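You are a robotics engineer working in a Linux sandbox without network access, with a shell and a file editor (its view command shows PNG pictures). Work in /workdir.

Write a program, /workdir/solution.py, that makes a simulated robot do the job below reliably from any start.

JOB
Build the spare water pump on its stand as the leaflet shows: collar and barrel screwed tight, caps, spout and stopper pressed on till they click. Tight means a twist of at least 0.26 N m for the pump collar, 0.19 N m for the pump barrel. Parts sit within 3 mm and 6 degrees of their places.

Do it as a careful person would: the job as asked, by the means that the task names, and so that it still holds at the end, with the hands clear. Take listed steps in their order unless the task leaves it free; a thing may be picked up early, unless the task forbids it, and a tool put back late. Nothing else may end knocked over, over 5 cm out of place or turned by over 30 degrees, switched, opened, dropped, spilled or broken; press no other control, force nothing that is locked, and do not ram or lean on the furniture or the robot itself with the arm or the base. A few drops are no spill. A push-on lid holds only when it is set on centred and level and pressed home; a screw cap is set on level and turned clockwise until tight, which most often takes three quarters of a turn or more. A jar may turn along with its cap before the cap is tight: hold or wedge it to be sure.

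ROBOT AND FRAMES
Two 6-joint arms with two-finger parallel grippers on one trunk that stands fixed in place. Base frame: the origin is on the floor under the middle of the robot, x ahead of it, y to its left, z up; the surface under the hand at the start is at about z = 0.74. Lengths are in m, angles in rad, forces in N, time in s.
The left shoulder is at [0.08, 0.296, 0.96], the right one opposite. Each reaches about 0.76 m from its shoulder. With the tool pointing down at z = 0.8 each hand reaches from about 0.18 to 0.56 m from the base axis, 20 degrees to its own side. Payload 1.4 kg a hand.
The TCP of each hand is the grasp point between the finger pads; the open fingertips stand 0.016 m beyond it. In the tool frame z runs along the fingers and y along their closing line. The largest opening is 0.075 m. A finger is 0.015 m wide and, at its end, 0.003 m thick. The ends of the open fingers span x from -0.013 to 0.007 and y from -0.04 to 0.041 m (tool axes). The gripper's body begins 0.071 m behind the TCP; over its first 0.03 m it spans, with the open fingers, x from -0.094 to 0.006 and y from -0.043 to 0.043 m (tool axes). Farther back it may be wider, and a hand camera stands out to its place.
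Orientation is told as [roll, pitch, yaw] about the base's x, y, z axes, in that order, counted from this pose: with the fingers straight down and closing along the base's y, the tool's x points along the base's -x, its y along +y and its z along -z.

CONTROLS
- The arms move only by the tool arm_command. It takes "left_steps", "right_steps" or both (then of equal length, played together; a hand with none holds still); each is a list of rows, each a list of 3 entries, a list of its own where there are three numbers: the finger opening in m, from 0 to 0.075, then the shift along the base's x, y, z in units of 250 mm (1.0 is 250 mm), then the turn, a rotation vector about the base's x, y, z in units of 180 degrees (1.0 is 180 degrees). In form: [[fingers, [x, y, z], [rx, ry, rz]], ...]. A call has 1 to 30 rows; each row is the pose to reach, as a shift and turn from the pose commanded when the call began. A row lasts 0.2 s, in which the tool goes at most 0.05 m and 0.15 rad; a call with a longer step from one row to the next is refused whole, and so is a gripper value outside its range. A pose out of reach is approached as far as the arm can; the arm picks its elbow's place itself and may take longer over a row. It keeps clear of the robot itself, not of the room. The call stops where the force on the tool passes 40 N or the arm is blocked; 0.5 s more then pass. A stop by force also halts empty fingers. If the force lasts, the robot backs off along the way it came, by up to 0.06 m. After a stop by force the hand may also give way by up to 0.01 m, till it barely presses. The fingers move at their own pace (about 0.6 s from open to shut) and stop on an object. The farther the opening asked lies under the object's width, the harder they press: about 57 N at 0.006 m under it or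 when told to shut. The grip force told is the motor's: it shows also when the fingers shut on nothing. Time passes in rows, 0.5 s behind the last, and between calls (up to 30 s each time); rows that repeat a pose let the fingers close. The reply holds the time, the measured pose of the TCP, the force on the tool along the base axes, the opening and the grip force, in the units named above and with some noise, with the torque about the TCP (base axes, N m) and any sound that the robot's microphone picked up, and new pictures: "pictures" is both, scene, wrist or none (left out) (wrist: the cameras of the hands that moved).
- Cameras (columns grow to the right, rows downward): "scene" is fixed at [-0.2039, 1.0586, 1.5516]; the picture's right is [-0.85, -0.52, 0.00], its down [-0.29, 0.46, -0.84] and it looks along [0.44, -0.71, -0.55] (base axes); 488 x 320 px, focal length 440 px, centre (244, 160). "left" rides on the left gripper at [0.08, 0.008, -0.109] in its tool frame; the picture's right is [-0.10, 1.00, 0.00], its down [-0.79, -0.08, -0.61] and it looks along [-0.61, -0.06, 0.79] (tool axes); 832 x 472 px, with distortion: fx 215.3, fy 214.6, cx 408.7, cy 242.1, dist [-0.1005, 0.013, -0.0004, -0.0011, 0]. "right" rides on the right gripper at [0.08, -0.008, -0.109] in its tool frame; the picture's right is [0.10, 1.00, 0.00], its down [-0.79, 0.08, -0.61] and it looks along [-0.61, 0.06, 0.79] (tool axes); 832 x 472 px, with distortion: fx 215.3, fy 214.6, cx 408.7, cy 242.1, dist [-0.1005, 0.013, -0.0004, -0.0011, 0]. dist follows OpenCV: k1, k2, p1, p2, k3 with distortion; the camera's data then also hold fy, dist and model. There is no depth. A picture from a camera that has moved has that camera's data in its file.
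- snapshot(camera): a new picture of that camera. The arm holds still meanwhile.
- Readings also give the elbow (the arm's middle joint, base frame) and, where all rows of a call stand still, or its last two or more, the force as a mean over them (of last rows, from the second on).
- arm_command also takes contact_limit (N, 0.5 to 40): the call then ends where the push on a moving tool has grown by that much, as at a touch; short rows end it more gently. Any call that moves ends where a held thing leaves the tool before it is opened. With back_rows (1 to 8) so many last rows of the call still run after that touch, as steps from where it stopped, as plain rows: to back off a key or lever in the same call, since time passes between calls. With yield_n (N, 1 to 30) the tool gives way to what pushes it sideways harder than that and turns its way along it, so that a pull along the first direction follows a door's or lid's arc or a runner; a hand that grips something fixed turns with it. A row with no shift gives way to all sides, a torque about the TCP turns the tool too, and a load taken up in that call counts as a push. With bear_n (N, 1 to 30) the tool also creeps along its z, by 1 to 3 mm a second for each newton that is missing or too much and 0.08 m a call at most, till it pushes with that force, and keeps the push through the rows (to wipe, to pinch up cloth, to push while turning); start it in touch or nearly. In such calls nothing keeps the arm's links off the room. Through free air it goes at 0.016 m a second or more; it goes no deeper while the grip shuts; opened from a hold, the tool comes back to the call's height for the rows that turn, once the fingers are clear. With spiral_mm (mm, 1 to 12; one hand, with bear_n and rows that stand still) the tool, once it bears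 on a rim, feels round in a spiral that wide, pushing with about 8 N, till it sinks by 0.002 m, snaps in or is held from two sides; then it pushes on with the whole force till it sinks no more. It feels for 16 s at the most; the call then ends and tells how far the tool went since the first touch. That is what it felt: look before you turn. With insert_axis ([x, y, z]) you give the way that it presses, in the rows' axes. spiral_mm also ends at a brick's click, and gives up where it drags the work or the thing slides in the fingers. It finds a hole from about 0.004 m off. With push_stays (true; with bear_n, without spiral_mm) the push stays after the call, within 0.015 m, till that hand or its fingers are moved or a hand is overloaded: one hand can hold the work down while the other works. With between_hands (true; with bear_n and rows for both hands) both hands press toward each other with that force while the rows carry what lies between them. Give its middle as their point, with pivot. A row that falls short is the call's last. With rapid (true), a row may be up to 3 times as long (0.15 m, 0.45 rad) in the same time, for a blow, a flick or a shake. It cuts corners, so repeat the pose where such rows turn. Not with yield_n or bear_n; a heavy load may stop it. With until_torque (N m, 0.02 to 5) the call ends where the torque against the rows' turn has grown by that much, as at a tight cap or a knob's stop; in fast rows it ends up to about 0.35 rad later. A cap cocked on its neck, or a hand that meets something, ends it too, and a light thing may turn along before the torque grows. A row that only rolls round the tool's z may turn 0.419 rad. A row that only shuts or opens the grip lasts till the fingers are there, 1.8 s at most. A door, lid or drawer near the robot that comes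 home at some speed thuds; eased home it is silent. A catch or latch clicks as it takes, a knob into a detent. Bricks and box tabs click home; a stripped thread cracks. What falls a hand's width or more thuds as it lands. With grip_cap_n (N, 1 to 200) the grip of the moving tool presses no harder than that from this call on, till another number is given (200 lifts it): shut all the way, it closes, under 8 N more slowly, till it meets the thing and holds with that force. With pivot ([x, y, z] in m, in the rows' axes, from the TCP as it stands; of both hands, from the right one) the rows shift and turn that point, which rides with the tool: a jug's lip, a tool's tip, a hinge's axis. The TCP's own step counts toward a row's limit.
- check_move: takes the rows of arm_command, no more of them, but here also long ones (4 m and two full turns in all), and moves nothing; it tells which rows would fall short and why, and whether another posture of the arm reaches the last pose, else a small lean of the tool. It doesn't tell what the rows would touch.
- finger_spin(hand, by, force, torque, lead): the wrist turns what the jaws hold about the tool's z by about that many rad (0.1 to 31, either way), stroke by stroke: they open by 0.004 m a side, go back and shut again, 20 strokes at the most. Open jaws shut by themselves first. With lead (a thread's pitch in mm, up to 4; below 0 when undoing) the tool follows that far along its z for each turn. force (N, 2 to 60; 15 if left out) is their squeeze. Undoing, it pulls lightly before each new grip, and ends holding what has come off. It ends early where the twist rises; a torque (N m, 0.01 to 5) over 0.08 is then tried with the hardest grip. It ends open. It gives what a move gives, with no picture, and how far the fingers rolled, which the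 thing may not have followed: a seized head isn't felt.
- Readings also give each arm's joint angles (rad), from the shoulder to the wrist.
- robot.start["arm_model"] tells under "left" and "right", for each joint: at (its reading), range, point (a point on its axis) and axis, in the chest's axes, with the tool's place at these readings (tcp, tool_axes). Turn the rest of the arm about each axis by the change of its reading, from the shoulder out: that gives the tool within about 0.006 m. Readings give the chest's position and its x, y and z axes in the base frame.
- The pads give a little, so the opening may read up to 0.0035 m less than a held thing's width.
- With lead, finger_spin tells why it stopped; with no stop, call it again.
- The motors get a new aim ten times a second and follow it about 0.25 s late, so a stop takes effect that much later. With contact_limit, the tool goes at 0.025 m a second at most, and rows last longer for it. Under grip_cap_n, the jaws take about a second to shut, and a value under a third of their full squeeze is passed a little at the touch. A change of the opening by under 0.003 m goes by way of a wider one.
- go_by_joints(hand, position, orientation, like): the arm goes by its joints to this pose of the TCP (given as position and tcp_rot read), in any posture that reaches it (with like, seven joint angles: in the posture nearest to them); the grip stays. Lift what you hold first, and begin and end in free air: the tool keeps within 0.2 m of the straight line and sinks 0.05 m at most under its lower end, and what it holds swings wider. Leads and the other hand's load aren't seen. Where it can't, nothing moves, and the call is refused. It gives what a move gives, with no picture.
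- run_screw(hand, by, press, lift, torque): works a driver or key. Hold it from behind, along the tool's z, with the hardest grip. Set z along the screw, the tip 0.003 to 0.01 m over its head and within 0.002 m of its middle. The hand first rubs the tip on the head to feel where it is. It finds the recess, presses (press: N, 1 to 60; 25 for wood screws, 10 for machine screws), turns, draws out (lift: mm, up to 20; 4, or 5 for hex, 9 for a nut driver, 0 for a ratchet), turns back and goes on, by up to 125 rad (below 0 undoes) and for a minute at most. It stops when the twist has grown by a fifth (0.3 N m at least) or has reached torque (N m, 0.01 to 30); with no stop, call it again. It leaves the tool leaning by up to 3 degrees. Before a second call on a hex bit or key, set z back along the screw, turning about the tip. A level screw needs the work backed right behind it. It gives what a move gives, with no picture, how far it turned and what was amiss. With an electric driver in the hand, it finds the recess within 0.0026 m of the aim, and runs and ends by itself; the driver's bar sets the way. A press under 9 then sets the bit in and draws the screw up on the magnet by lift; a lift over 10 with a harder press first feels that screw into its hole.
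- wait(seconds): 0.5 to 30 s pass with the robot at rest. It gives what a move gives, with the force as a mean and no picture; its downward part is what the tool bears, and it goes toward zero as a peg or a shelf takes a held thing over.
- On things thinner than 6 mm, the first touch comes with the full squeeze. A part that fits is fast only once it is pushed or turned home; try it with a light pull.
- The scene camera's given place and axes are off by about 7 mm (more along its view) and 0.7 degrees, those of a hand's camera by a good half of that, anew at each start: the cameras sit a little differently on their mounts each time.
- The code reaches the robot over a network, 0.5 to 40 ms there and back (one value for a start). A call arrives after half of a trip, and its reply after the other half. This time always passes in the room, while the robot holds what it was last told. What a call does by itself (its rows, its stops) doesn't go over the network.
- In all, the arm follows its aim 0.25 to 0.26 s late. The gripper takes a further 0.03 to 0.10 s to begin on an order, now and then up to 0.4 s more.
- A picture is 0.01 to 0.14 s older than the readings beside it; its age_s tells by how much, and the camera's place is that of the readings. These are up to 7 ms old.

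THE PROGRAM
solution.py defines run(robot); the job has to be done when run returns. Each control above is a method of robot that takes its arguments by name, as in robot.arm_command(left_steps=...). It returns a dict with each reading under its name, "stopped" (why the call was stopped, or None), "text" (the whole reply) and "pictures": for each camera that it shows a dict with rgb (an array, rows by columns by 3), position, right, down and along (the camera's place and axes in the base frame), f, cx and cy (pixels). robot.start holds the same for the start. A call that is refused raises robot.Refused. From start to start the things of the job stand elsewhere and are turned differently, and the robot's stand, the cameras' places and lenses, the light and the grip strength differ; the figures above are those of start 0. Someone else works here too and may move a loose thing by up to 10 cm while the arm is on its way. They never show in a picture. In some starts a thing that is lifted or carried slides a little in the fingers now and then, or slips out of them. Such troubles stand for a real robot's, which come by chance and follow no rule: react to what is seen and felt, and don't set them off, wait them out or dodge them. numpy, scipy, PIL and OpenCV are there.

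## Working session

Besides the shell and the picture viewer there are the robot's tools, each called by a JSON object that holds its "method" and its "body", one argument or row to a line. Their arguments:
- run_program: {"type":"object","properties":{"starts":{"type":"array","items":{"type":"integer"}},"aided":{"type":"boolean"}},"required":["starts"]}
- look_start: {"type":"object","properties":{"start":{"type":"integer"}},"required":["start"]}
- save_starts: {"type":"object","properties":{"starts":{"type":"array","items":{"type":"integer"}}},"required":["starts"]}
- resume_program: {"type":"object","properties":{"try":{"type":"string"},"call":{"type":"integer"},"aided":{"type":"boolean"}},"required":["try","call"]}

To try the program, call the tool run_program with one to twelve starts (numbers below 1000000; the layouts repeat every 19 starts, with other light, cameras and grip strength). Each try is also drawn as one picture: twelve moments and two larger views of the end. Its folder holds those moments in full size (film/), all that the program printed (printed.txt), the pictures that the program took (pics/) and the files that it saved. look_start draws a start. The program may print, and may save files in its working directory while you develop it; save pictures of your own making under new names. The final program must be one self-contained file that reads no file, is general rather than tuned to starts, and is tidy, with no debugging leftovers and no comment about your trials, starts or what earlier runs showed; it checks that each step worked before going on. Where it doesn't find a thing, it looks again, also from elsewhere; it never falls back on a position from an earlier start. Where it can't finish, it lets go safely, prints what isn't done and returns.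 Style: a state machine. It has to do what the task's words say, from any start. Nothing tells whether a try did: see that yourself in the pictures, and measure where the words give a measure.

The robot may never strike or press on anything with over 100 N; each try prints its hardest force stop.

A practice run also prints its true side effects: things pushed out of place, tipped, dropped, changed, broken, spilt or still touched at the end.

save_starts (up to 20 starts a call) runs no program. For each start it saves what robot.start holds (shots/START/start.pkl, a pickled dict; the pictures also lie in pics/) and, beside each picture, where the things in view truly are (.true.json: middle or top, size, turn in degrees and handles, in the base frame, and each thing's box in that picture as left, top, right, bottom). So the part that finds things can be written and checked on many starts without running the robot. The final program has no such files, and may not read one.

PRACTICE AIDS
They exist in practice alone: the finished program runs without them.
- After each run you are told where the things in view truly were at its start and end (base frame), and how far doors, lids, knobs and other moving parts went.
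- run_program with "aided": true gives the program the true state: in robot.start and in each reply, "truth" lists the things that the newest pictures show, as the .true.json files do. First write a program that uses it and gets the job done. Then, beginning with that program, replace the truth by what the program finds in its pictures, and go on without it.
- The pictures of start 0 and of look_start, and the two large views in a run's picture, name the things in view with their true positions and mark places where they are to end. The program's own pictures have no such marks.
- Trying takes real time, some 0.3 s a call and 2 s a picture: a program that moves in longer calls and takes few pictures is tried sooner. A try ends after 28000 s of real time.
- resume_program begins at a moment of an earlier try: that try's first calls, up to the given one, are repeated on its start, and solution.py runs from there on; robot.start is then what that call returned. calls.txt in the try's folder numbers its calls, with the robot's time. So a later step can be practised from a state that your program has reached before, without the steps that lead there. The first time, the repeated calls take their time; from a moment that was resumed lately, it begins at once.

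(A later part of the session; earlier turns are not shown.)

```bash
cd /workdir; ls; cmp solution.py ver/037/solution.txt && echo same; wc -l solution.py; cat /tmp/syn.txt | tail -50; ps aux | grep t82 | head
```

```text
ck
dev
old
pics
runs
shots
solution.py
src
start0
tab.py
v
ver
same
2512 solution.py
100 plung:R0/18(0.1) v barre:R0/18(0.1) v SLIDE157 stand:R24/18(0.4) seal:L24/18(0.4) >1.1 o27/111 colla:L24/18(0.5) >1.5 o33/111 tube:L36/18(0.6) >0.5 o26/110 pin:L52/18(0.9) >0.3 o22/95 valve:L36/18(0.6) >0.0 o27/95 sprin:R12/18(0.1) >0.0 o27/91 bello:R12/18(0.3) >0.0 o27/91 plung:R12/18(0.1) >0.0 o27/91 barre:R12/18(0.1) >0.0 o27/91 push :R24/18(0.7) >0.0 o27/105 spout:R12/18(0.6) >0.1 o27/60 stopp:R0/18(0.1) >1.6 o33/63 The pump is built. | strokes [6, 6] calls 319 rows 3792 pics 120 t 75
101 seal:L0/18(0.1) >0.0 o27/93 colla:L0/18(0.2) >1.8 o26/123 tube:L12/18(0.1) >0.6 o33/77 pin:L0/18(0.9) >0.0 o27/78 valve:L0/18(0.1) >0.0 o26/78 sprin:L12/18(0.1) >0.0 o27/92 bello:L12/18(0.1) >0.0 o27/92 plung:L24/18(0.4) >0.0 o27/91 barre:R44/18(0.8) >0.0 o21/110 push :L36/18(1.4) >0.0 o27/91 spout:L12/18(0.7) >0.1 o32/121 stopp:R44/18(0.8) >0.1 o22/110 The pump is built. | strokes [6, 6] calls 280 rows 3383 pics 110 t 70
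102 seal:L0/18(0.1) >0.0 o33/97 colla:L0/18(0.1) >0.9 o27/82 tube:L12/18(0.1) >0.6 o27/96 pin:L0/18(0.1) >0.0 o21/112 valve:L24/18(0.4) >0.0 o27/95 sprin:L0/18(0.1) >0.0 o27/97 bello:R24/18(0.4) >0.0 o27/120 plung:L12/18(0.1) >0.0 o27/96 barre:R44/18(0.8) >0.0 o21/119 push :R24/18(0.7) >0.0 o27/120 spout:L12/18(0.7) >0.0 o27/96 stopp:L0/18(0.1) >1.6 o27/83 The pump is built. | strokes [6, 6] calls 280 rows 3416 pics 110 t 80
103 seal:L-15/18(0.7) >0.4 o39/145 colla:L0/18(0.1) >2.0 o32/126 tube:L12/18(0.1) >0.6 o26/95 pin:L0/18(0.1) >0.0 o21/111 valve:L12/18(0.1) >0.0 o26/80 sprin:L12/18(0.2) >0.0 o26/95 bello:L-15/18(0.8) >0.1 o39/124 plung:R36/18(0.6) >0.0 o27/107 barre:L0/18(0.3) >0.8 o32/128 push :L24/18(0.7) >0.0 o26/94 spout:L12/18(0.7) >0.1 o32/109 stopp:R44/18(0.9) >0.2 o27/107 The pump is built. | strokes [6, 6] calls 284 rows 3527 pics 110 t 147
104 SLIDE54 stand:R12/18(0.1) seal:L0/18(0.1) >0.0 o33/129 Setback: no way was found to move the collar. Setback: 'Sim' object has no attribute 'snapshot'. Setback: 'Sim' object has no attribute 'snapshot'. Setback: 'Sim' object has no attribute 'snapshot'. Setback: 'Sim' object has no attribute 'snapshot'. Not done: collar, tube, pin, valve cap, spring, bellows, plunger, barrel, push cap, spout, stopper. | strokes [0, 0] calls 33 rows 369 pics 10 t 29
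105 seal:L0/18(0.1) >0.0 o27/89 colla:L0/18(0.1) >2.1 o27/29 tube:L12/18(0.1) >0.6 o27/103 pin:L0/18(0.1) >0.0 o27/89 valve:L12/18(0.1) >0.0 o27/88 sprin:L36/18(0.6) >0.0 o27/102 bello:R36/18(0.6) >0.0 o27/99 plung:L12/18(0.2) >0.0 o27/88 barre:L12/8(0.7) >0.0 o27/88 push :L12/8(1.0) >0.0 o27/88 spout:L12/18(0.7) >0.1 o32/102 stopp:R44/18(1.0) >0.1 o22/114 The pump is built. | strokes [6, 6] calls 282 rows 3405 pics 110 t 146
106 seal:L0/18(0.1) >0.0 o26/116 colla:L36/12(0.9) >2.7 o26/113 tube:L12/18(0.1) >0.6 o26/100 pin:L0/18(0.1) >0.0 o26/86 valve:L0/18(0.1) >0.0 o26/131 sprin:L12/18(0.2) >0.0 o26/100 bello:L12/18(0.1) >0.0 o26/100 plung:L12/18(0.1) >0.0 o26/100 barre:R36/18(0.6) >0.0 o27/102 push :L12/18(0.2) >0.0 o26/85 spout:L12/18(0.7) >0.0 o26/99 stopp:R-50/18(1.4) >0.3 o22/91 The pump is built. | strokes [6, 6] calls 279 rows 3390 pics 110 t 104
107 Setback: no way was found to move the seal. Setback: 'Sim' object has no attribute 'snapshot'. Setback: 'Sim' object has no attribute 'snapshot'. Setback: 'Sim' object has no attribute 'snapshot'. Setback: 'Sim' object has no attribute 'snapshot'. Not done: seal, collar, tube, pin, valve cap, spring, bellows, plunger, barrel, push cap, spout, stopper. | strokes [0, 0] calls 16 rows 96 pics 0 t 9
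108 seal:L0/18(0.1) >0.0 o32/128 colla:L12/8(1.2) >2.4 o32/127 tube:L12/18(0.1) >0.6 o26/118 pin:L0/18(0.1) >0.0 o26/90 valve:R12/18(0.1) >0.0 o26/100 sprin:L12/18(0.2) >0.0 o26/133 bello:R12/18(0.1) >0.0 o27/85 plung:R12/18(0.3) >0.0 o27/85 barre:R24/18(0.5) >0.0 o26/99 push :R12/18(0.2) >0.0 o26/100 spout:R12/18(0.7) >0.0 o32/99 stopp:L0/18(2.0) >1.6 o26/60 The pump is built. | strokes [6, 6] calls 292 rows 3649 pics 110 t 110
109 seal:L0/18(0.1) >0.0 o26/108 colla:L0/18(0.1) >2.1 o39/132 tube:L12/18(0.1) >0.6 o26/91 pin:L0/18(0.1) >0.0 o26/78 valve:L0/18(0.1) >0.0 o21/123 sprin:L12/18(0.1) >0.0 o26/91 bello:L0/18(0.1) >0.0 o26/93 plung:L12/18(0.2) >0.0 o26/91 barre:L12/18(0.1) >0.0 o26/91 push :L0/18(0.3) >0.1 o26/152 spout:L12/18(0.7) >0.1 o26/105 stopp:R44/12(1.1) >0.2 o27/110 The pump is built. | strokes [6, 6] calls 286 rows 3509 pics 110 t 114
110 seal:L-15/18(0.7) >0.5 o27/53 colla:L0/18(0.2) >3.5 o33/79 tube:L12/18(0.1) >0.6 o27/108 pin:L0/18(0.2) >0.1 o26/64 valve:R12/18(0.1) >0.0 o27/110 sprin:L12/18(0.2) >0.0 o27/93 bello:L12/18(0.1) >0.0 o27/93 plung:R0/5(3.2) >0.6 o32/51 barre:R36/18(1.5) >0.0 o27/94 push :R-15/18(0.8) >0.3 o26/40 spout:R12/18(0.6) >0.0 o27/94 stopp:R0/18(0.1) v stopp:L44/18(0.8) >0.3 o27/118 The pump is built. | strokes [6, 6] calls 297 rows 3648 pics 114 t 143
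111 seal:L0/18(0.1) >0.0 o27/91 colla:L44/12(1.5) >1.9 o22/119 tube:L12/18(0.1) >0.6 o33/81 pin:L0/18(0.1) >0.1 o33/127 valve:L12/18(0.1) >0.0 o27/96 sprin:L12/18(0.1) >0.0 o27/96 bello:L12/18(0.1) >0.0 o27/96 plung:L24/18(0.4) >0.0 o27/95 barre:L36/18(0.7) >0.0 o27/95 push :L12/18(0.2) >0.0 o27/96 spout:L36/18(0.7) >0.2 o27/110 stopp:R44/18(0.8) >0.1 o21/105 The pump is built. | strokes [6, 6] calls 282 rows 3362 pics 110 t 94
112 seal:L0/18(0.1) >0.7 o32/86 colla:L24/18(0.4) >1.2 o33/106 tube:L24/18(0.4) >0.5 o33/91 pin:R0/18(0.1) >0.0 o27/127 valve:L24/18(0.4) >0.0 o27/106 sprin:L24/18(0.4) >0.0 o27/106 bello:R12/18(0.1) >0.0 o27/96 plung:R12/18(0.1) >0.0 o27/96 barre:R12/18(0.1) >0.0 o27/96 Setback: no way was found to move the push cap. Setback: 'Sim' object has no attribute 'snapshot'. Setback: 'Sim' object has no attribute 'snapshot'. Setback: 'Sim' object has no attribute 'snapshot'. Setback: 'Sim' object has no attribute 'snapshot'. Not done: push cap, spout, stopper. | strokes [6, 6] calls 251 rows 3003 pics 86 t 75
113 seal:L0/18(0.1) >0.0 o33/125 Setback: no way was found to move the collar. Setback: 'Sim' object has no attribute 'snapshot'. Setback: 'Sim' object has no attribute 'snapshot'. Setback: 'Sim' object has no attribute 'snapshot'. Setback: 'Sim' object has no attribute 'snapshot'. Not done: collar, tube, pin, valve cap, spring, bellows, plunger, barrel, push cap, spout, stopper. | strokes [0, 0] calls 23 rows 253 pics 8 t 16
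114 SLIDE88 stand:L12/18(0.1) seal:L0/18(0.1) >0.0 o26/96 colla:L0/18(0.1) >3.4 o32/81 tube:L12/18(0.1) >0.6 o32/110 pin:L0/18(0.1) >0.0 o26/96 valve:L0/18(0.1) >0.1 o26/66 sprin:L12/18(0.2) >0.0 o26/95 bello:L12/18(0.2) >0.0 o26/95 plung:L12/18(0.1) >0.0 o26/95 barre:R36/18(0.6) >0.0 o27/92 Setback: no way was found to move the push cap. Setback: 'Sim' object has no attribute 'snapshot'. Setback: 'Sim' object has no attribute 'snapshot'. Setback: 'Sim' object has no attribute 'snapshot'. Setback: 'Sim' object has no attribute 'snapshot'. Not done: push cap, spout, stopper. | strokes [6, 6] calls 258 rows 2983 pics 88 t 60
115 seal:L0/18(0.1) >0.0 o39/145 colla:L-15/18(0.8) >1.9 o26/74 stopp:R-15/18(0.7) v tube:L12/18(0.1) >0.6 o33/129 pin:L0/18(0.1) >0.0 o27/145 valve:L0/18(0.1) >0.0 o32/100 sprin:R0/18(0.2) >0.0 o22/120 bello:R0/18(0.1) >0.1 o27/90 plung:R12/18(0.1) >0.0 o27/134 barre:R36/18(1.5) >0.0 o26/103 push :L12/18(0.2) >0.0 o32/144 spout:R12/18(0.6) >0.0 o32/103 stopp:L44/18(0.8) >0.3 o33/96 The pump is built. | strokes [6, 6] calls 302 rows 3745 pics 114 t 127
116 valve:L0/18(0.1) v SLIDE59 stand:R12/18(0.1) seal:L0/18(0.1) >0.1 o33/85 colla:L12/18(0.2) >1.0 o27/99 tube:L12/18(0.1) >0.6 o32/99 pin:L0/18(0.1) >0.2 o33/94 valve:L12/18(0.1) >0.0 o27/99 sprin:L12/18(0.2) >0.0 o27/84 bello:R12/18(0.2) >0.0 o26/104 plung:R12/18(0.1) >0.0 o26/104 barre:R12/18(0.2) >0.0 o26/104 push :R24/18(0.8) >0.0 o26/103 spout:R12/18(0.6) >0.1 o26/121 stopp:R-15/18(0.7) >0.4 o32/92 The pump is built. | strokes [6, 6] calls 308 rows 3766 pics 116 t 117
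117 seal:L0/8(1.1) >0.0 o27/110 colla:L0/18(0.2) >1.1 o32/65 tube:L0/18(0.1) >1.1 o26/35 pin:L0/18(0.3) >0.0 o27/80 valve:L12/18(0.1) >0.0 o27/94 sprin:L0/18(0.1) >0.1 o27/170 bello:R24/18(0.5) >0.0 o27/108 plung:R-15/18(0.7) >0.8 o27/96 barre:R36/18(0.6) >0.0 o27/92 push :R24/18(0.7) >0.0 o27/123 spout:R12/18(0.7) >0.0 o27/78 stopp:L52/18(1.0) >0.3 o26/130 The pump is built. | strokes [6, 6] calls 284 rows 3542 pics 110 t 104
118 seal:L-15/18(0.7) >0.4 o33/145 Setback: no way was found to move the collar. Setback: 'Sim' object has no attribute 'snapshot'. Setback: 'Sim' object has no attribute 'snapshot'. Setback: 'Sim' object has no attribute 'snapshot'. Setback: 'Sim' object has no attribute 'snapshot'. Not done: collar, tube, pin, valve cap, spring, bellows, plunger, barrel, push cap, spout, stopper. | strokes [0, 0] calls 22 rows 250 pics 8 t 12
119 seal:L0/18(0.1) >0.0 o27/82 colla:L0/18(0.1) >3.0 o33/112 tube:L12/18(0.1) >0.6 o32/81 pin:L-15/18(0.9) >0.3 o39/122 valve:L12/18(0.1) >0.0 o26/96 sprin:L12/18(0.1) >0.0 o26/96 bello:L12/18(0.1) >0.0 o26/96 plung:R44/18(0.8) >0.0 o26/90 barre:L24/18(0.4) >0.0 o26/95 push :L12/18(0.2) >0.0 o26/81 spout:R44/18(0.8) >0.1 o22/120 stopp:L44/18(0.8) >0.3 o21/110 The pump is built. | strokes [6, 6] calls 283 rows 3399 pics 110 t 63
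120 seal:L-15/18(0.7) >0.4 o32/85 colla:L-15/18(1.8) >1.8 o32/85 tube:L12/18(0.1) >0.6 o32/140 pin:L0/18(0.2) >0.0 o32/158 valve:L0/18(0.1) >0.0 o39/141 sprin:L0/18(0.1) >0.1 o32/113 bello:R12/18(0.1) >0.0 o26/123 plung:R0/18(0.2) >0.2 o27/64 barre:R12/18(0.1) >0.0 o27/123 push :L12/18(0.2) >0.0 o39/140 spout:R12/18(0.7) >0.1 o26/107 stopp:R0/12(0.9) >1.6 o27/80 The pump is built. | strokes [6, 6] calls 288 rows 3599 pics 110 t 97
121 seal:L-15/8(1.7) >0.4 o27/66 colla:L0/18(0.1) >1.8 o26/107 tube:L12/18(0.1) >0.6 o27/91 pin:L0/18(0.1) >0.1 o27/47 Setback: no way was found to move the valve cap. Setback: 'Sim' object has no attribute 'snapshot'. Setback: 'Sim' object has no attribute 'snapshot'. Setback: 'Sim' object has no attribute 'snapshot'. Setback: 'Sim' object has no attribute 'snapshot'. Not done: valve cap, spring, bellows, plunger, barrel, push cap, spout, stopper. | strokes [6, 0] calls 119 rows 1391 pics 39 t 46
122 SLIDE143 stand:L24/18(0.4) seal:L0/18(0.1) >0.0 o26/94 colla:L0/18(0.1) >3.6 o26/25 tube:L24/18(0.4) >0.5 o32/93 pin:L0/18(0.1) >0.0 o26/79 valve:L0/18(0.1) >0.1 o32/109 sprin:L12/18(0.1) >0.0 o26/93 bello:R44/18(0.8) >0.0 o26/94 plung:L36/18(0.6) >0.0 o26/92 barre:L36/18(0.6) >0.0 o26/92 push :L12/18(0.2) >0.0 o26/78 spout:L52/18(1.3) >0.2 o21/107 stopp:R52/18(0.9) >0.1 o21/94 The pump is built. | strokes [6, 6] calls 291 rows 3493 pics 112 t 81
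123 seal:L0/18(0.1) >0.0 o26/113 colla:L36/5(3.2) >3.7 o26/81 tube:L12/18(0.2) >0.6 o32/118 pin:L0/18(0.1) >0.0 o26/90 valve:L0/18(0.1) >0.1 o26/59 sprin:L12/18(0.2) >0.0 o26/103 bello:L12/18(0.2) >0.0 o26/103 plung:R24/18(0.4) >0.0 o26/114 barre:L12/12(0.5) >0.0 o26/103 push :L12/18(0.2) >0.0 o26/88 spout:R12/18(0.7) >0.1 o26/114 stopp:L-15/18(0.7) >2.0 o26/77 The pump is built. | strokes [6, 6] calls 279 rows 3338 pics 110 t 106
124 bello:L0/18(0.1) v SLIDE100 stand:L12/18(0.1) seal:L0/18(0.1) >0.0 o26/111 colla:L0/18(0.1) >1.7 o26/111 tube:L24/18(0.4) >0.5 o32/94 pin:L0/18(0.1) >0.0 o21/111 valve:R24/18(0.4) >0.0 o26/108 sprin:L36/18(0.6) >0.0 o26/94 bello:L12/18(0.1) >0.0 o26/95 plung:R24/18(0.4) >0.1 o26/108 barre:R44/18(0.8) >0.0 o26/92 push :R24/18(0.5) >0.3 o26/108 spout:R36/18(0.6) >0.1 o26/107 stopp:L44/18(0.8) >0.1 o26/108 The pump is built. | strokes [6, 6] calls 306 rows 3629 pics 116 t 84
125 seal:L0/18(0.1) >0.0 o33/91 colla:L36/12(0.9) >1.7 o21/134 tube:L12/18(0.1) >0.6 o27/105 pin:L0/18(0.1) >0.0 o27/76 valve:L0/18(0.1) >0.0 o26/91 sprin:L0/18(0.1) >0.0 o27/91 bello:L0/18(0.1) >0.0 o27/91 plung:L0/18(0.3) >0.0 o27/91 barre:L12/18(0.2) >0.0 o27/90 push :L12/12(0.5) >0.0 o26/90 spout:L12/18(0.7) >0.1 o27/104 stopp:R44/18(0.8) >0.1 o22/111 The pump is built. | strokes [6, 6] calls 280 rows 3352 pics 110 t 71
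126 seal:L0/12(0.3) >0.0 o27/98 colla:L0/18(0.1) >1.6 o27/113 tube:L12/18(0.1) >0.6 o27/97 pin:L0/18(0.1) >0.0 o27/68 valve:L12/18(0.1) >0.0 o27/97 sprin:L12/18(0.1) >0.0 o27/97 bello:L0/18(0.1) >0.2 o26/66 plung:L24/18(0.4) >0.0 o27/96 barre:L-15/18(1.0) >0.3 o26/62 push :R24/18(0.7) >0.0 o26/120 spout:L12/18(0.7) >0.0 o26/111 stopp:R44/18(0.8) >0.2 o27/104 The pump is built. | strokes [6, 6] calls 280 rows 3413 pics 110 t 96
127 seal:L0/18(0.1) >0.0 o27/109 colla:L36/18(0.6) >1.9 o27/107 tube:L24/18(0.4) >0.5 o33/93 pin:L0/18(0.1) >0.0 o27/94 valve:L0/18(0.1) >0.0 o22/109 sprin:L0/18(0.1) >0.0 o22/109 bello:L0/18(0.1) >0.0 o22/124 plung:L12/18(0.1) >0.0 o27/93 barre:R36/18(0.6) >0.0 o27/109 push :L12/18(0.2) >0.0 o27/93 spout:L36/18(0.7) >0.1 o27/107 stopp:R44/18(0.8) >0.1 o26/108 The pump is built. | strokes [6, 6] calls 280 rows 3373 pics 110 t 79
128 SLIDE72 stand:R12/18(0.1) seal:L0/18(0.1) >0.0 o33/129 colla:L0/18(0.2) >1.6 o32/84 tube:L12/18(0.1) >0.6 o27/113 pin:L0/18(0.1) >0.0 o27/99 valve:L12/18(0.1) >0.0 o27/98 sprin:L12/18(0.2) >0.0 o27/83 bello:L12/8(0.5) >0.0 o27/83 plung:R12/18(0.1) >0.0 o26/104 barre:R12/18(0.2) >0.1 o26/104 push :L0/12(0.5) >0.3 o32/69 spout:R12/18(0.6) >0.0 o33/104 stopp:L44/18(2.4) >0.3 o26/112 The pump is built. | strokes [6, 6] calls 299 rows 3646 pics 112 t 113
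129 seal:L-15/18(0.7) >0.4 o26/73 colla:L0/18(0.1) >3.4 o32/98 tube:L12/18(0.1) >0.6 o26/97 pin:L0/18(0.1) >0.0 o26/83 valve:L-15/18(0.7) >0.1 o39/137 sprin:L0/18(0.3) >0.0 o26/113 bello:L24/18(0.6) >0.0 o26/96 plung:R36/18(0.7) >0.0 o26/120 barre:R44/18(0.8) >0.0 o22/120 push :R36/18(0.8) >0.0 o26/120 spout:L12/18(0.7) >0.0 o26/96 stopp:L0/18(3.3) >1.6 o26/99 The pump is built. | strokes [6, 6] calls 280 rows 3446 pics 110 t 73
agent    12228  0.0  0.0   4320  2652 ?        S    12:44   0:00 grep t82
```

```bash
cd /workdir; ls runs/037_start104 runs/037_start104/pics | tail -20; ls runs/037_start108/pics | tail -8; ls runs/037_start104/film
```

```text
562_left.json
562_left.png
563_right.json
563_right.png
568_left.json
568_left.png
576_left.json
576_left.png
579_left.json
579_left.png
581_right.json
581_right.png
584_right.json
584_right.png
585_left.json
585_left.png
594_left.json
594_left.png
595_right.json
595_right.png
583_right.json
583_right.png
584_left.json
584_left.png
592_left.json
592_left.png
593_right.json
593_right.png
00_0s.png
01_55s.png
02_97s.png
03_151s.png
04_217s.png
05_318s.png
06_436s.png
07_603s.png
08_833s.png
09_973s.png
10_1141s.png
11_1325s.png
```

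View /workdir/runs/037_start104/pics/594_left.png

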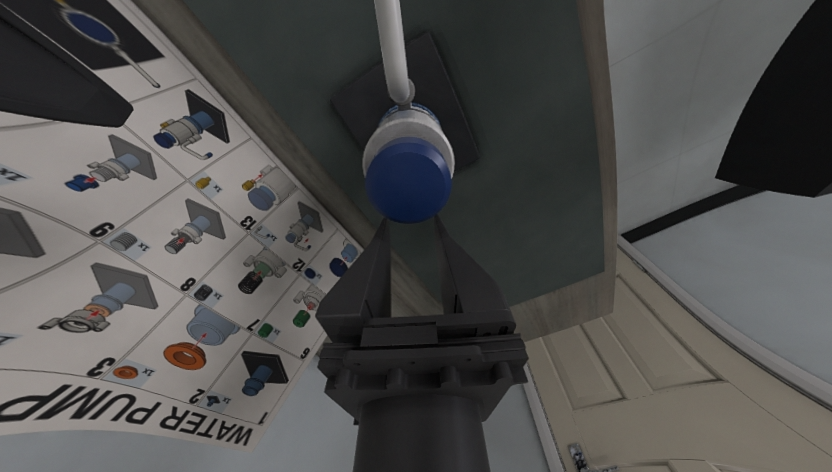

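View /workdir/runs/037_start108/pics/592_left.png

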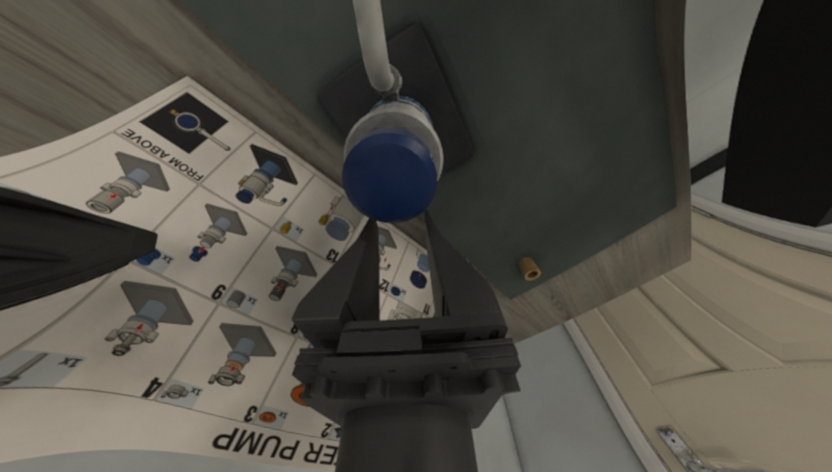

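```bash
cd /workdir; cat src/70_job*
```

```text
# ---------------------------------------------------------------- the job

class Job:
    """The state machine. Each state is a method that returns the next state, or None at the end.

    survey, search   find the parts, at first and whenever one is missing
    plan             choose the next step of the leaflet
    arrange, slide   bring the stand within reach
    pick, unblock    take a part, or make room to take it
    deliver          lead on to set_down, to take it anew, or to fit, to put it on the pump
    screw            turn the collar or the barrel until it is tight
    check            see that the step has worked, then back to plan
    recover          follows a setback in any state
    finish, give_up  clear the hands and tell the outcome"""

    # Arm, place, yaw and pitch of the views that together cover the bench.
    SURVEY = ((1, (0.32, -0.28, 0.95), 0, 0), (1, (0.40, -0.28, 0.96), 0, -0.5), (0, (0.38, 0.10, 0.97), -0.3, -0.5),
              (0, (0.40, 0.40, 0.96), 0.1, -0.5), (0, (0.32, 0.42, 0.95), 0, 0), (1, (0.38, -0.02, 0.97), 0.3, -0.5))
    TIGHT = 0.3    # the twist in N m that ends a stroke; the stroke that confirms it needs half as much again
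    PATIENCE = 18    # attempts at one step

    def __init__(self, robot):
        self.cell = Cell(robot)
        self.planner, self.todo = Planner(self.cell), list(self.cell.parts.values())
        self.attempts, self.strokes, self.cleared = Counter(), Counter(), set()
        self.errand = self.leg = self.turner = self.lookout = None
        self.slid = self.resisted = self.blocked = False
        self.searches = self.misfits = 0

    def run(self):
        """Go from state to state. Whatever goes wrong, a refused call included, is met as a setback."""
        state = self.survey
        while state:
            try:
                state = state()
            except Exception as trouble:
                print(f"Setback: {trouble}.")
                state = self.recover if self.patient() else self.give_up

    def patient(self):
        """Count an attempt at the present step; tells whether another is allowed."""
        self.attempts[len(self.todo)] += 1
        return self.attempts[len(self.todo)] <= self.PATIENCE

    # ---- states

    def survey(self):
        """Find the board, look over the whole bench, and find the parts."""
        cell, start = self.cell, self.cell.robot.start
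        cell.board.put(None, board_guess([arm.view(start) for arm in cell.arms], cell.own()), doubt(40, 1, 0.05, 5))
        cell.take_stock([(arm, cell.readings, start) for arm in cell.arms] + self.tour(0))
        return self.plan

    def search(self):
        """Look over the bench again, each time from other places, and closely where the next part was last."""
        cell, self.searches = self.cell, self.searches + 1
        self.park(*cell.arms)
        shots = self.tour(self.searches)
        if not self.holder():
            for arm in cell.arms:
                self.park(cell.other(arm))
                self.watch(arm, self.todo[0].place(), [], arm.camera.place())
                shots.append(self.shot(arm))
        cell.take_stock(shots)
        for part in cell.stand, self.todo[0]:
            if not part.known:
                self.attempts[len(self.todo)] += 3
                raise Setback(f"the {part.name} wasn't found")
        return self.plan

    def plan(self):
        """Decide what comes next. A part that has come unclicked is to be done again."""
        cell = self.cell
        if self.holder():
            return self.deliver if cell.stand.known else self.search
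        self.todo = [part for part in cell.parts.values()
                     if part in self.todo or STEPS[part.name].joint == "pressed" and part not in cell.clicked]
        if not self.todo:
            return self.finish
        part = self.todo[0]
        all_known = all(each.known for each in cell.parts.values())
        if not (part.known and cell.stand.known and (all_known or self.searches)):
            return self.search
        if not self.patient():
            return self.give_up
        self.park(*cell.arms)
        if part is cell.stand:
            return self.arrange
        if part.parent is cell.stand and STEPS[part.name].joint == "screwed" and self.seated(part, 0.009):
            return self.screw
        if part.name == "tube":    # from here on the pump grows tall
            for later in self.planner.hemmed(self.todo):
                self.errand = functools.partial(self.planner.aside, later)
                if later not in self.cleared and self.errand().cost < np.inf:
                    self.cleared.add(later)
                    return self.pick
        prices = self.planner.spin_prices() if part.name == "collar" else None
        self.errand = functools.partial(self.planner.route, part, prices)
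        return self.pick

    def arrange(self):
        """Leave the stand where it is if the arms can work on it; otherwise clear a lane and slide it nearer."""
        planner = self.planner
        berths = [] if self.slid or planner.workable() else planner.berths()[:30]
        for place, blockers in berths:
            self.leg = planner.shove(place)
            if self.leg.cost < np.inf and not blockers:
                return self.slide
            if self.leg.cost < np.inf:
                self.errand = functools.partial(planner.aside, blockers[0], planner.lane(place))
                if self.errand().cost < np.inf:
                    return self.pick
        self.todo.pop(0)
        return self.plan

    def slide(self):
        """Take most of the stand's weight, and slide it over the board."""
        arm, end = self.leg.start.arm, self.leg.end
        self.take(self.leg.start)
        arm.move(0.016 * UP)
        arm.go(arm.line(arm.aim, lifted(arm.aim_for(end.tool()), 0.016), 0.006))
        arm.straight(lifted(arm.pose(), end.tool()[2, 3] - arm.pose()[2, 3]))
        self.slid = True
        self.let_go(end, self.cell.board, doubt(3, 0.3, 0.1, 3))
        self.cell.see(arm, [self.cell.stand])
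        return self.plan

    def pick(self):
        """Take and lift the part of the present errand, and see how it sits in the fingers."""
        start = self.errand().start
        if start is None:
            return self.unblock
        self.take(start)
        self.misfits = 0
        start.arm.move(start.site.way)
        self.cell.inspect(start.arm)
        return self.deliver

    def unblock(self):
        """No arm can take the part: look for it anew, and if that is no help, take a neighbour away."""
        part, self.blocked = self.todo[0], not self.blocked
        distances = {other: np.linalg.norm(other.place() - part.place()) for other in self.cell.loose()
                     if other not in (part, self.cell.stand) and other.name != "spout"}
        for other in sorted(distances, key=distances.get):
            self.errand = functools.partial(self.planner.aside, other)
            if not self.blocked and distances[other] < 0.12 and self.errand().cost < np.inf:
                return self.pick
        self.cell.lose(part)
        part.misses.append(part.local[:3, 3])
        raise Setback(f"no way was found to move the {part.name}")

    def deliver(self):
        """Choose the way on for the part as it really sits in the fingers. One that won't go in is taken anew."""
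        part = self.holder().held
        ways = [self.errand, functools.partial(self.planner.aside, part)]
        if self.misfits > 2 and part.name != "spout":
            ways.reverse()
        for way in ways:
            self.leg = way()
            if self.leg.cost < np.inf:
                return self.fit if self.leg.end.site.seat else self.set_down
        raise Setback(f"there is no place for the {part.name}")

    def set_down(self):
        """Put the held part on the board and see that it stays there."""
        end = self.leg.end
        arm, part = end.arm, end.site.part
        self.park(self.cell.other(arm))
        self.travel(arm, end.gate())
        self.cell.inspect(arm)
        arm.settle(lifted(end.tool(), 0.006))
        arm.glide(lifted(end.tool(), -0.004))
        self.let_go(end, self.cell.board, doubt(1.5, 0.3, 0.1, 3))
        self.cell.see(arm, [part])
        return self.plan

    def fit(self):
        """Line the part up over its seat with both cameras, lower it, and press it if it's one that clicks."""
        cell, end = self.cell, self.leg.end
        arm, part, step = end.arm, end.site.part, STEPS[end.site.part.name]
        mouth, self.misfits = step.mouth - step.seat - step.early, self.misfits + 1
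        if part.name in SOCKETS:
            cell.belief.loosen(cell.parts[step.host], doubt(0.3, 0.2, 0.2, 1.5))
        if self.misfits > 1:
            cell.belief.loosen(cell.stand, doubt(1.5, 0, 0, 1.5))
        self.park(cell.other(arm))
        self.travel(arm, end.gate())
        cell.inspect(arm, self.hosts(part), 0.6 if self.misfits == 1 else 2)
        work = [carry(lifted(end.tool(), height), hand_skin(round(end.opening, 2))) for height in (0, 0.04)]
        self.watch(cell.other(arm), carry(end.target(), mouth * UP), work,
                   arm.camera.place() if self.misfits % 2 else self.lookout)
        self.line_up(end, mouth + 0.003)
        if not (self.lower(end) and (step.joint != "pressed" or self.press(end))):
            raise Setback(f"the {part.name} doesn't go in")
        self.let_go(end, cell.stand, doubt(1.5, 2.5, 1.5, 2), step.early if step.joint == "laid" else 0)
        self.turner, self.resisted = None, False
        return self.check

    def screw(self):
        """One clockwise stroke. The part is tight when it resists, and after a fresh grip resists harder at once."""
        cell, part = self.cell, self.todo[0]
        self.strokes[part] += 1
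        if self.strokes[part] > 40:
            return self.give_up
        _, stance, sweep = self.planner.stroke(part)
        arm = stance.arm
        if arm is self.turner:
            back = heading((stance.tool() @ inverse(arm.pose()))[:, 0])
            arm.move(self.planner.rise(part))
            arm.go(self.circle(arm, lifted(stance.tool(), self.planner.rise(part)[2]),
                               np.linspace(-((back + 0.8) % (2 * np.pi) - 0.8), 0, 26)))
            cell.find_spin(arm, part)
        else:
            self.come_over(stance, cell.find_spin)
        self.turner = None
        self.close_on(stance)
        before, pace = arm.pose(), 3 * DEG if self.resisted else 6 * DEG
        aims = self.circle(arm, lifted(before, -0.01), -np.arange(pace, min(sweep, 29.5 * pace), pace))
        aims[0][:3, :3] = turn(-pace * UP) @ arm.aim[:3, :3]
        stop = arm.call(aims, until_torque=round(self.TIGHT * (1.5 if self.resisted else 1), 2))
        turned = (1 - heading((arm.pose() @ inverse(before))[:, 0])) % (2 * np.pi) - 1
        part.local = lifted(part.local, -LEAD * turned / (2 * np.pi)) @ pose(turn(-turned * UP))
        cell.belief.loosen(part, doubt(0.3, 0.7, 0.3, 3))
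        if stop:
            cell.belief.loosen(cell.stand, doubt(1.5, 0, 0, 1.5))
        arm.relax()
        arm.release(stance.opening)
        resisted, self.resisted, self.turner = self.resisted, "torque" in (stop or ""), arm
        if stop and not self.resisted:
            raise Setback(f"the {arm.side} arm was stopped: {stop}")
        if resisted and self.resisted and turned < 20 * DEG:
            arm.move(0.035 * UP)
            self.turner = None
            return functools.partial(self.check, tight=True)
        return self.screw

    def check(self, tight=False):
        """See that the part sits where it belongs; if not, it is planned for again."""
        cell, part = self.cell, self.todo[0]
        step, shown = STEPS[part.name], []
        for arm in cell.arms:
            if np.linalg.norm(arm.camera.place() - part.place()) < 0.42:
                shown.append(cell.see(arm, self.hosts(part) + [part]).get(part))
        scores = [score for score in shown if score is not None]
        if scores and max(scores) < part.least:
            cell.lose(part)
            raise Setback(f"the {part.name} isn't on the pump")
        if step.joint == "screwed" and not tight:
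            return self.plan
        if not self.seated(part, 0.003 if tight else max(step.slack, 0.003)):
            raise Setback(f"the {part.name} doesn't sit right")
        seat = inverse(cell.stand.pose()) @ cell.seat(part)
        part.put(cell.stand, pose(turn(heading(part.local[:, 0]) * UP), (seat + part.local)[:3, 3] / 2),
                 doubt(0.3, 0.4, 0.3, 1))
        print(f"The {part.name} is in place.")
        self.todo.pop(0)
        return self.plan

    def recover(self):
        """Stop pressing and back away upward."""
        self.turner = None
        for arm in self.cell.arms:
            if arm.held is self.cell.stand:
                self.cell.lose(arm.held)
            rise = 0.035 if arm.free is None else arm.free - arm.read[2, 3]
            if rise > 0.008 or not (arm.held or arm.opening):
                arm.relax()
                if not arm.held:
                    arm.release(arm.gap + 0.014)
                arm.move(max(rise, 0) * UP)
        return self.plan

    def give_up(self):
        """Put down what is held, clear the hands, and tell what is left to do."""
        parks = [functools.partial(self.park, arm) for arm in self.cell.arms]
        for step in 2 * [self.put_away] + 2 * parks:
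            try:
                step()
            except Exception as trouble:
                print(f"Setback: {trouble}.")
        print("Not done: " + (", ".join(part.name for part in self.todo) or "clearing the hands") + ".")

    def finish(self):
        """Clear the hands."""
        self.park(*self.cell.arms)
        print("The pump is built.")

    # ---- moves that the states share

    def holder(self):
        return next((arm for arm in self.cell.arms if arm.held), None)

    def hosts(self, part):
        """The parts by which the seat is found in a picture."""
        return list(dict.fromkeys([self.cell.stand, self.cell.parts[STEPS[part.name].host]]))

    def seated(self, part, over):
        """Whether a part has clicked on the right way round, or else is centred, level and under `over` too high."""
        offset = inverse(self.cell.seat(part)) @ part.pose()
        if STEPS[part.name].joint == "pressed":
            return part in self.cell.clicked and (part.round or abs(heading(offset[:, 0])) < 4.5 * DEG)
        return np.hypot(*offset[:2, 3]) < 3 * MM and -3 * MM < offset[2, 3] < over and tilt(offset) < 5.5 * DEG

    def travel(self, arm, goal):
        """Move an arm through free air."""
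        transit = Transit(self.cell, arm)
        path = transit.path(goal)
        if not path:
            raise Setback(f"the {arm.side} arm has no clear way")
        transit.go(path)

    def park(self, *arms):
        """Send arms home; one that is shut in by the other goes second."""
        goals = {arm: arm.error.correct(arm.kinematics.forward(arm.home))[0] for arm in arms
                 if np.abs(arm.joints() - arm.home).max() > 0.15}
        for arm in sorted(goals, key=lambda arm: len(goals) > 1 and not Transit(self.cell, arm).path(goals[arm], (1,))):
            self.travel(arm, goals[arm])

    def tour(self, round_):
        """Pictures of the whole bench; later rounds are taken from a little aside."""
        shots, aside = [], min(round_, 1) * 0.035 * (turn(2.4 * round_ * UP)[:, 0] * [0.5, 1.5, 0] + 0.6 * UP)
        for index, place, yaw, pitch in self.SURVEY:
            arm = self.cell.arms[index]
            arm.opening = arm.opening if arm.held else Arm.OPEN
            transit = Transit(self.cell, arm)
            transit.go(transit.path(pose(hand_axes(yaw, pitch), place + aside), (1,)) or [])
            shots.append(self.shot(arm))
        return shots

    def shot(self, arm):
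        """A picture, kept with its arm and the readings."""
        return arm, self.cell.readings, self.cell.robot.snapshot(camera=arm.side)

    def come_over(self, stance, look):
        """Bring the hand over a part and see exactly where it is."""
        arm, part = stance.arm, stance.site.part
        self.park(self.cell.other(arm))
        arm.opening, expected = stance.opening, part.local
        self.travel(arm, stance.gate())
        for _ in range(2):
            before = inverse(arm.pose()) @ stance.tool()
            look(arm, part)
            moved = inverse(expected) @ part.local
            if np.linalg.norm(moved[:3, 3]) > 0.012 or moved.trace() < 3.97:
                raise Setback(f"the {part.name} stands otherwise than it seemed")
            change = np.linalg.norm((inverse(arm.pose()) @ stance.tool() - before)[:3, 3])
            arm.settle(stance.gate())
            if change < 0.003:
                break

    def close_on(self, stance):
        """Lower the open hand around a part, shut it, and check the opening against the part's width."""
        arm, part, step = stance.arm, stance.site.part, STEPS[stance.site.part.name]
        arm.settle(stance.tool(), 4, doubt(1.15, 1.7))
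        arm.grip(0, grip_cap_n=30 if step.joint == "laid" else 50)
        if arm.gap < 0.3 * step.width and part.parent is self.cell.board:
            self.cell.lose(part)
        if not -4.5 * MM < arm.gap - step.width < 2 * MM:
            raise Setback(f"the fingers didn't close on the {step.name}")

    def take(self, stance):
        """Go to a part and grip it."""
        self.come_over(stance, self.cell.examine)
        self.planner.spurned[stance.arm, id(stance.hold)] += 1
        self.close_on(stance)
        stance.arm.hold(stance.site.part, carry(stance.spin @ stance.hold, PAD * UP))

    def let_go(self, stance, parent, sigma, drop=0):
        """Leave the held part at the stance's site and draw back. A clicked one is pushed on until it's free."""
        arm, part = stance.arm, stance.arm.held
        if part not in self.cell.clicked:
            arm.relax()
        now, target = (inverse(parent.pose()) @ T for T in (part.pose(), stance.target()))
        axes = turn(heading(now[:3, :3] @ target[0, :3]) * UP) @ target[:3, :3]
        part.put(parent, pose(axes, (*now[:2, 3], target[2, 3] - drop)), sigma)
        arm.held = None
        arm.release(stance.opening)
        arm.move(min(stance.site.way[2], 0.045) * UP)

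    def put_away(self):
        """Set down what is held at any free place."""
        if self.holder():
            self.leg = self.planner.aside(self.holder().held)
            if self.leg.end:
                self.set_down()

    def watch(self, arm, point, avoid, partner):
        """Send an arm to look at a point, clear of some point clouds and from another side than `partner`."""
        lookouts = self.planner.lookouts(arm, point, avoid, partner)
        arm.opening = Arm.NARROW
        transit = Transit(self.cell, arm)
        transit.go(next(filter(None, (transit.path(goal, (1,)) for goal in lookouts[:9])), []))
        self.lookout = arm.camera.place()

    def line_up(self, stance, height):
        """Bring the held part to rest over its seat, until new pictures show no offset."""
        cell, arm, part = self.cell, stance.arm, stance.arm.held
        for attempt in range(4):
            for eye in (cell.other(arm), arm)[:1 + bool(attempt)]:
                cell.see(eye, self.hosts(part) + [part])
            offset = (inverse(stance.target()) @ part.pose())[:3, 3] - height * UP
            if np.hypot(*offset[:2]) > 0.25 * MM or abs(offset[2]) > 2 * MM:
                arm.settle(lifted(stance.tool(), height), 3 if attempt else 2)
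            if attempt and np.hypot(*offset[:2]) < 1.2 * MM:
                return

    def lower(self, stance):
        """Let the part down in short stages; where it stands on an edge, rock it about. Tells if it got down."""
        arm, part, step, rocked = stance.arm, stance.arm.held, STEPS[stance.arm.held.name], 0

        def height():
            return (inverse(stance.target()) @ part.pose())[2, 3]

        while height() > (3.5 if step.joint == "pressed" else 1.2) * MM and part not in self.cell.clicked:
            before = height()
            if rocked:
                arm.rock(lifted(stance.tool(), before - 0.005), rocked * 1.3 * MM)
            else:
                arm.glide(lifted(stance.tool(), max(before - 0.009, -0.004)))
            rocked = 0 if height() < before - 1.5 * MM else rocked + 1
            if rocked > (1 if height() < step.slack else 4):
                return height() < step.slack
        return True

    def press(self, stance):
        """Push harder and harder until the part clicks."""
        arm = stance.arm
        force = arm.force[2]
        for depth in np.arange(0.008, 0.05, 0.005):
            if arm.held in self.cell.clicked or arm.force[2] - force > 28:
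                break
            arm.glide(lifted(stance.tool(), -depth), 0.4, 5)
        return arm.held in self.cell.clicked

    def circle(self, arm, tool, angles):
        """Aims that turn a pose of the tool about the pump's axis."""
        stand = self.cell.stand.pose()
        return [arm.aim_for(about(stand[:3, 3], angle * stand[:3, 2]) @ tool) for angle in angles]


def run(robot):
    Job(robot).run()
```

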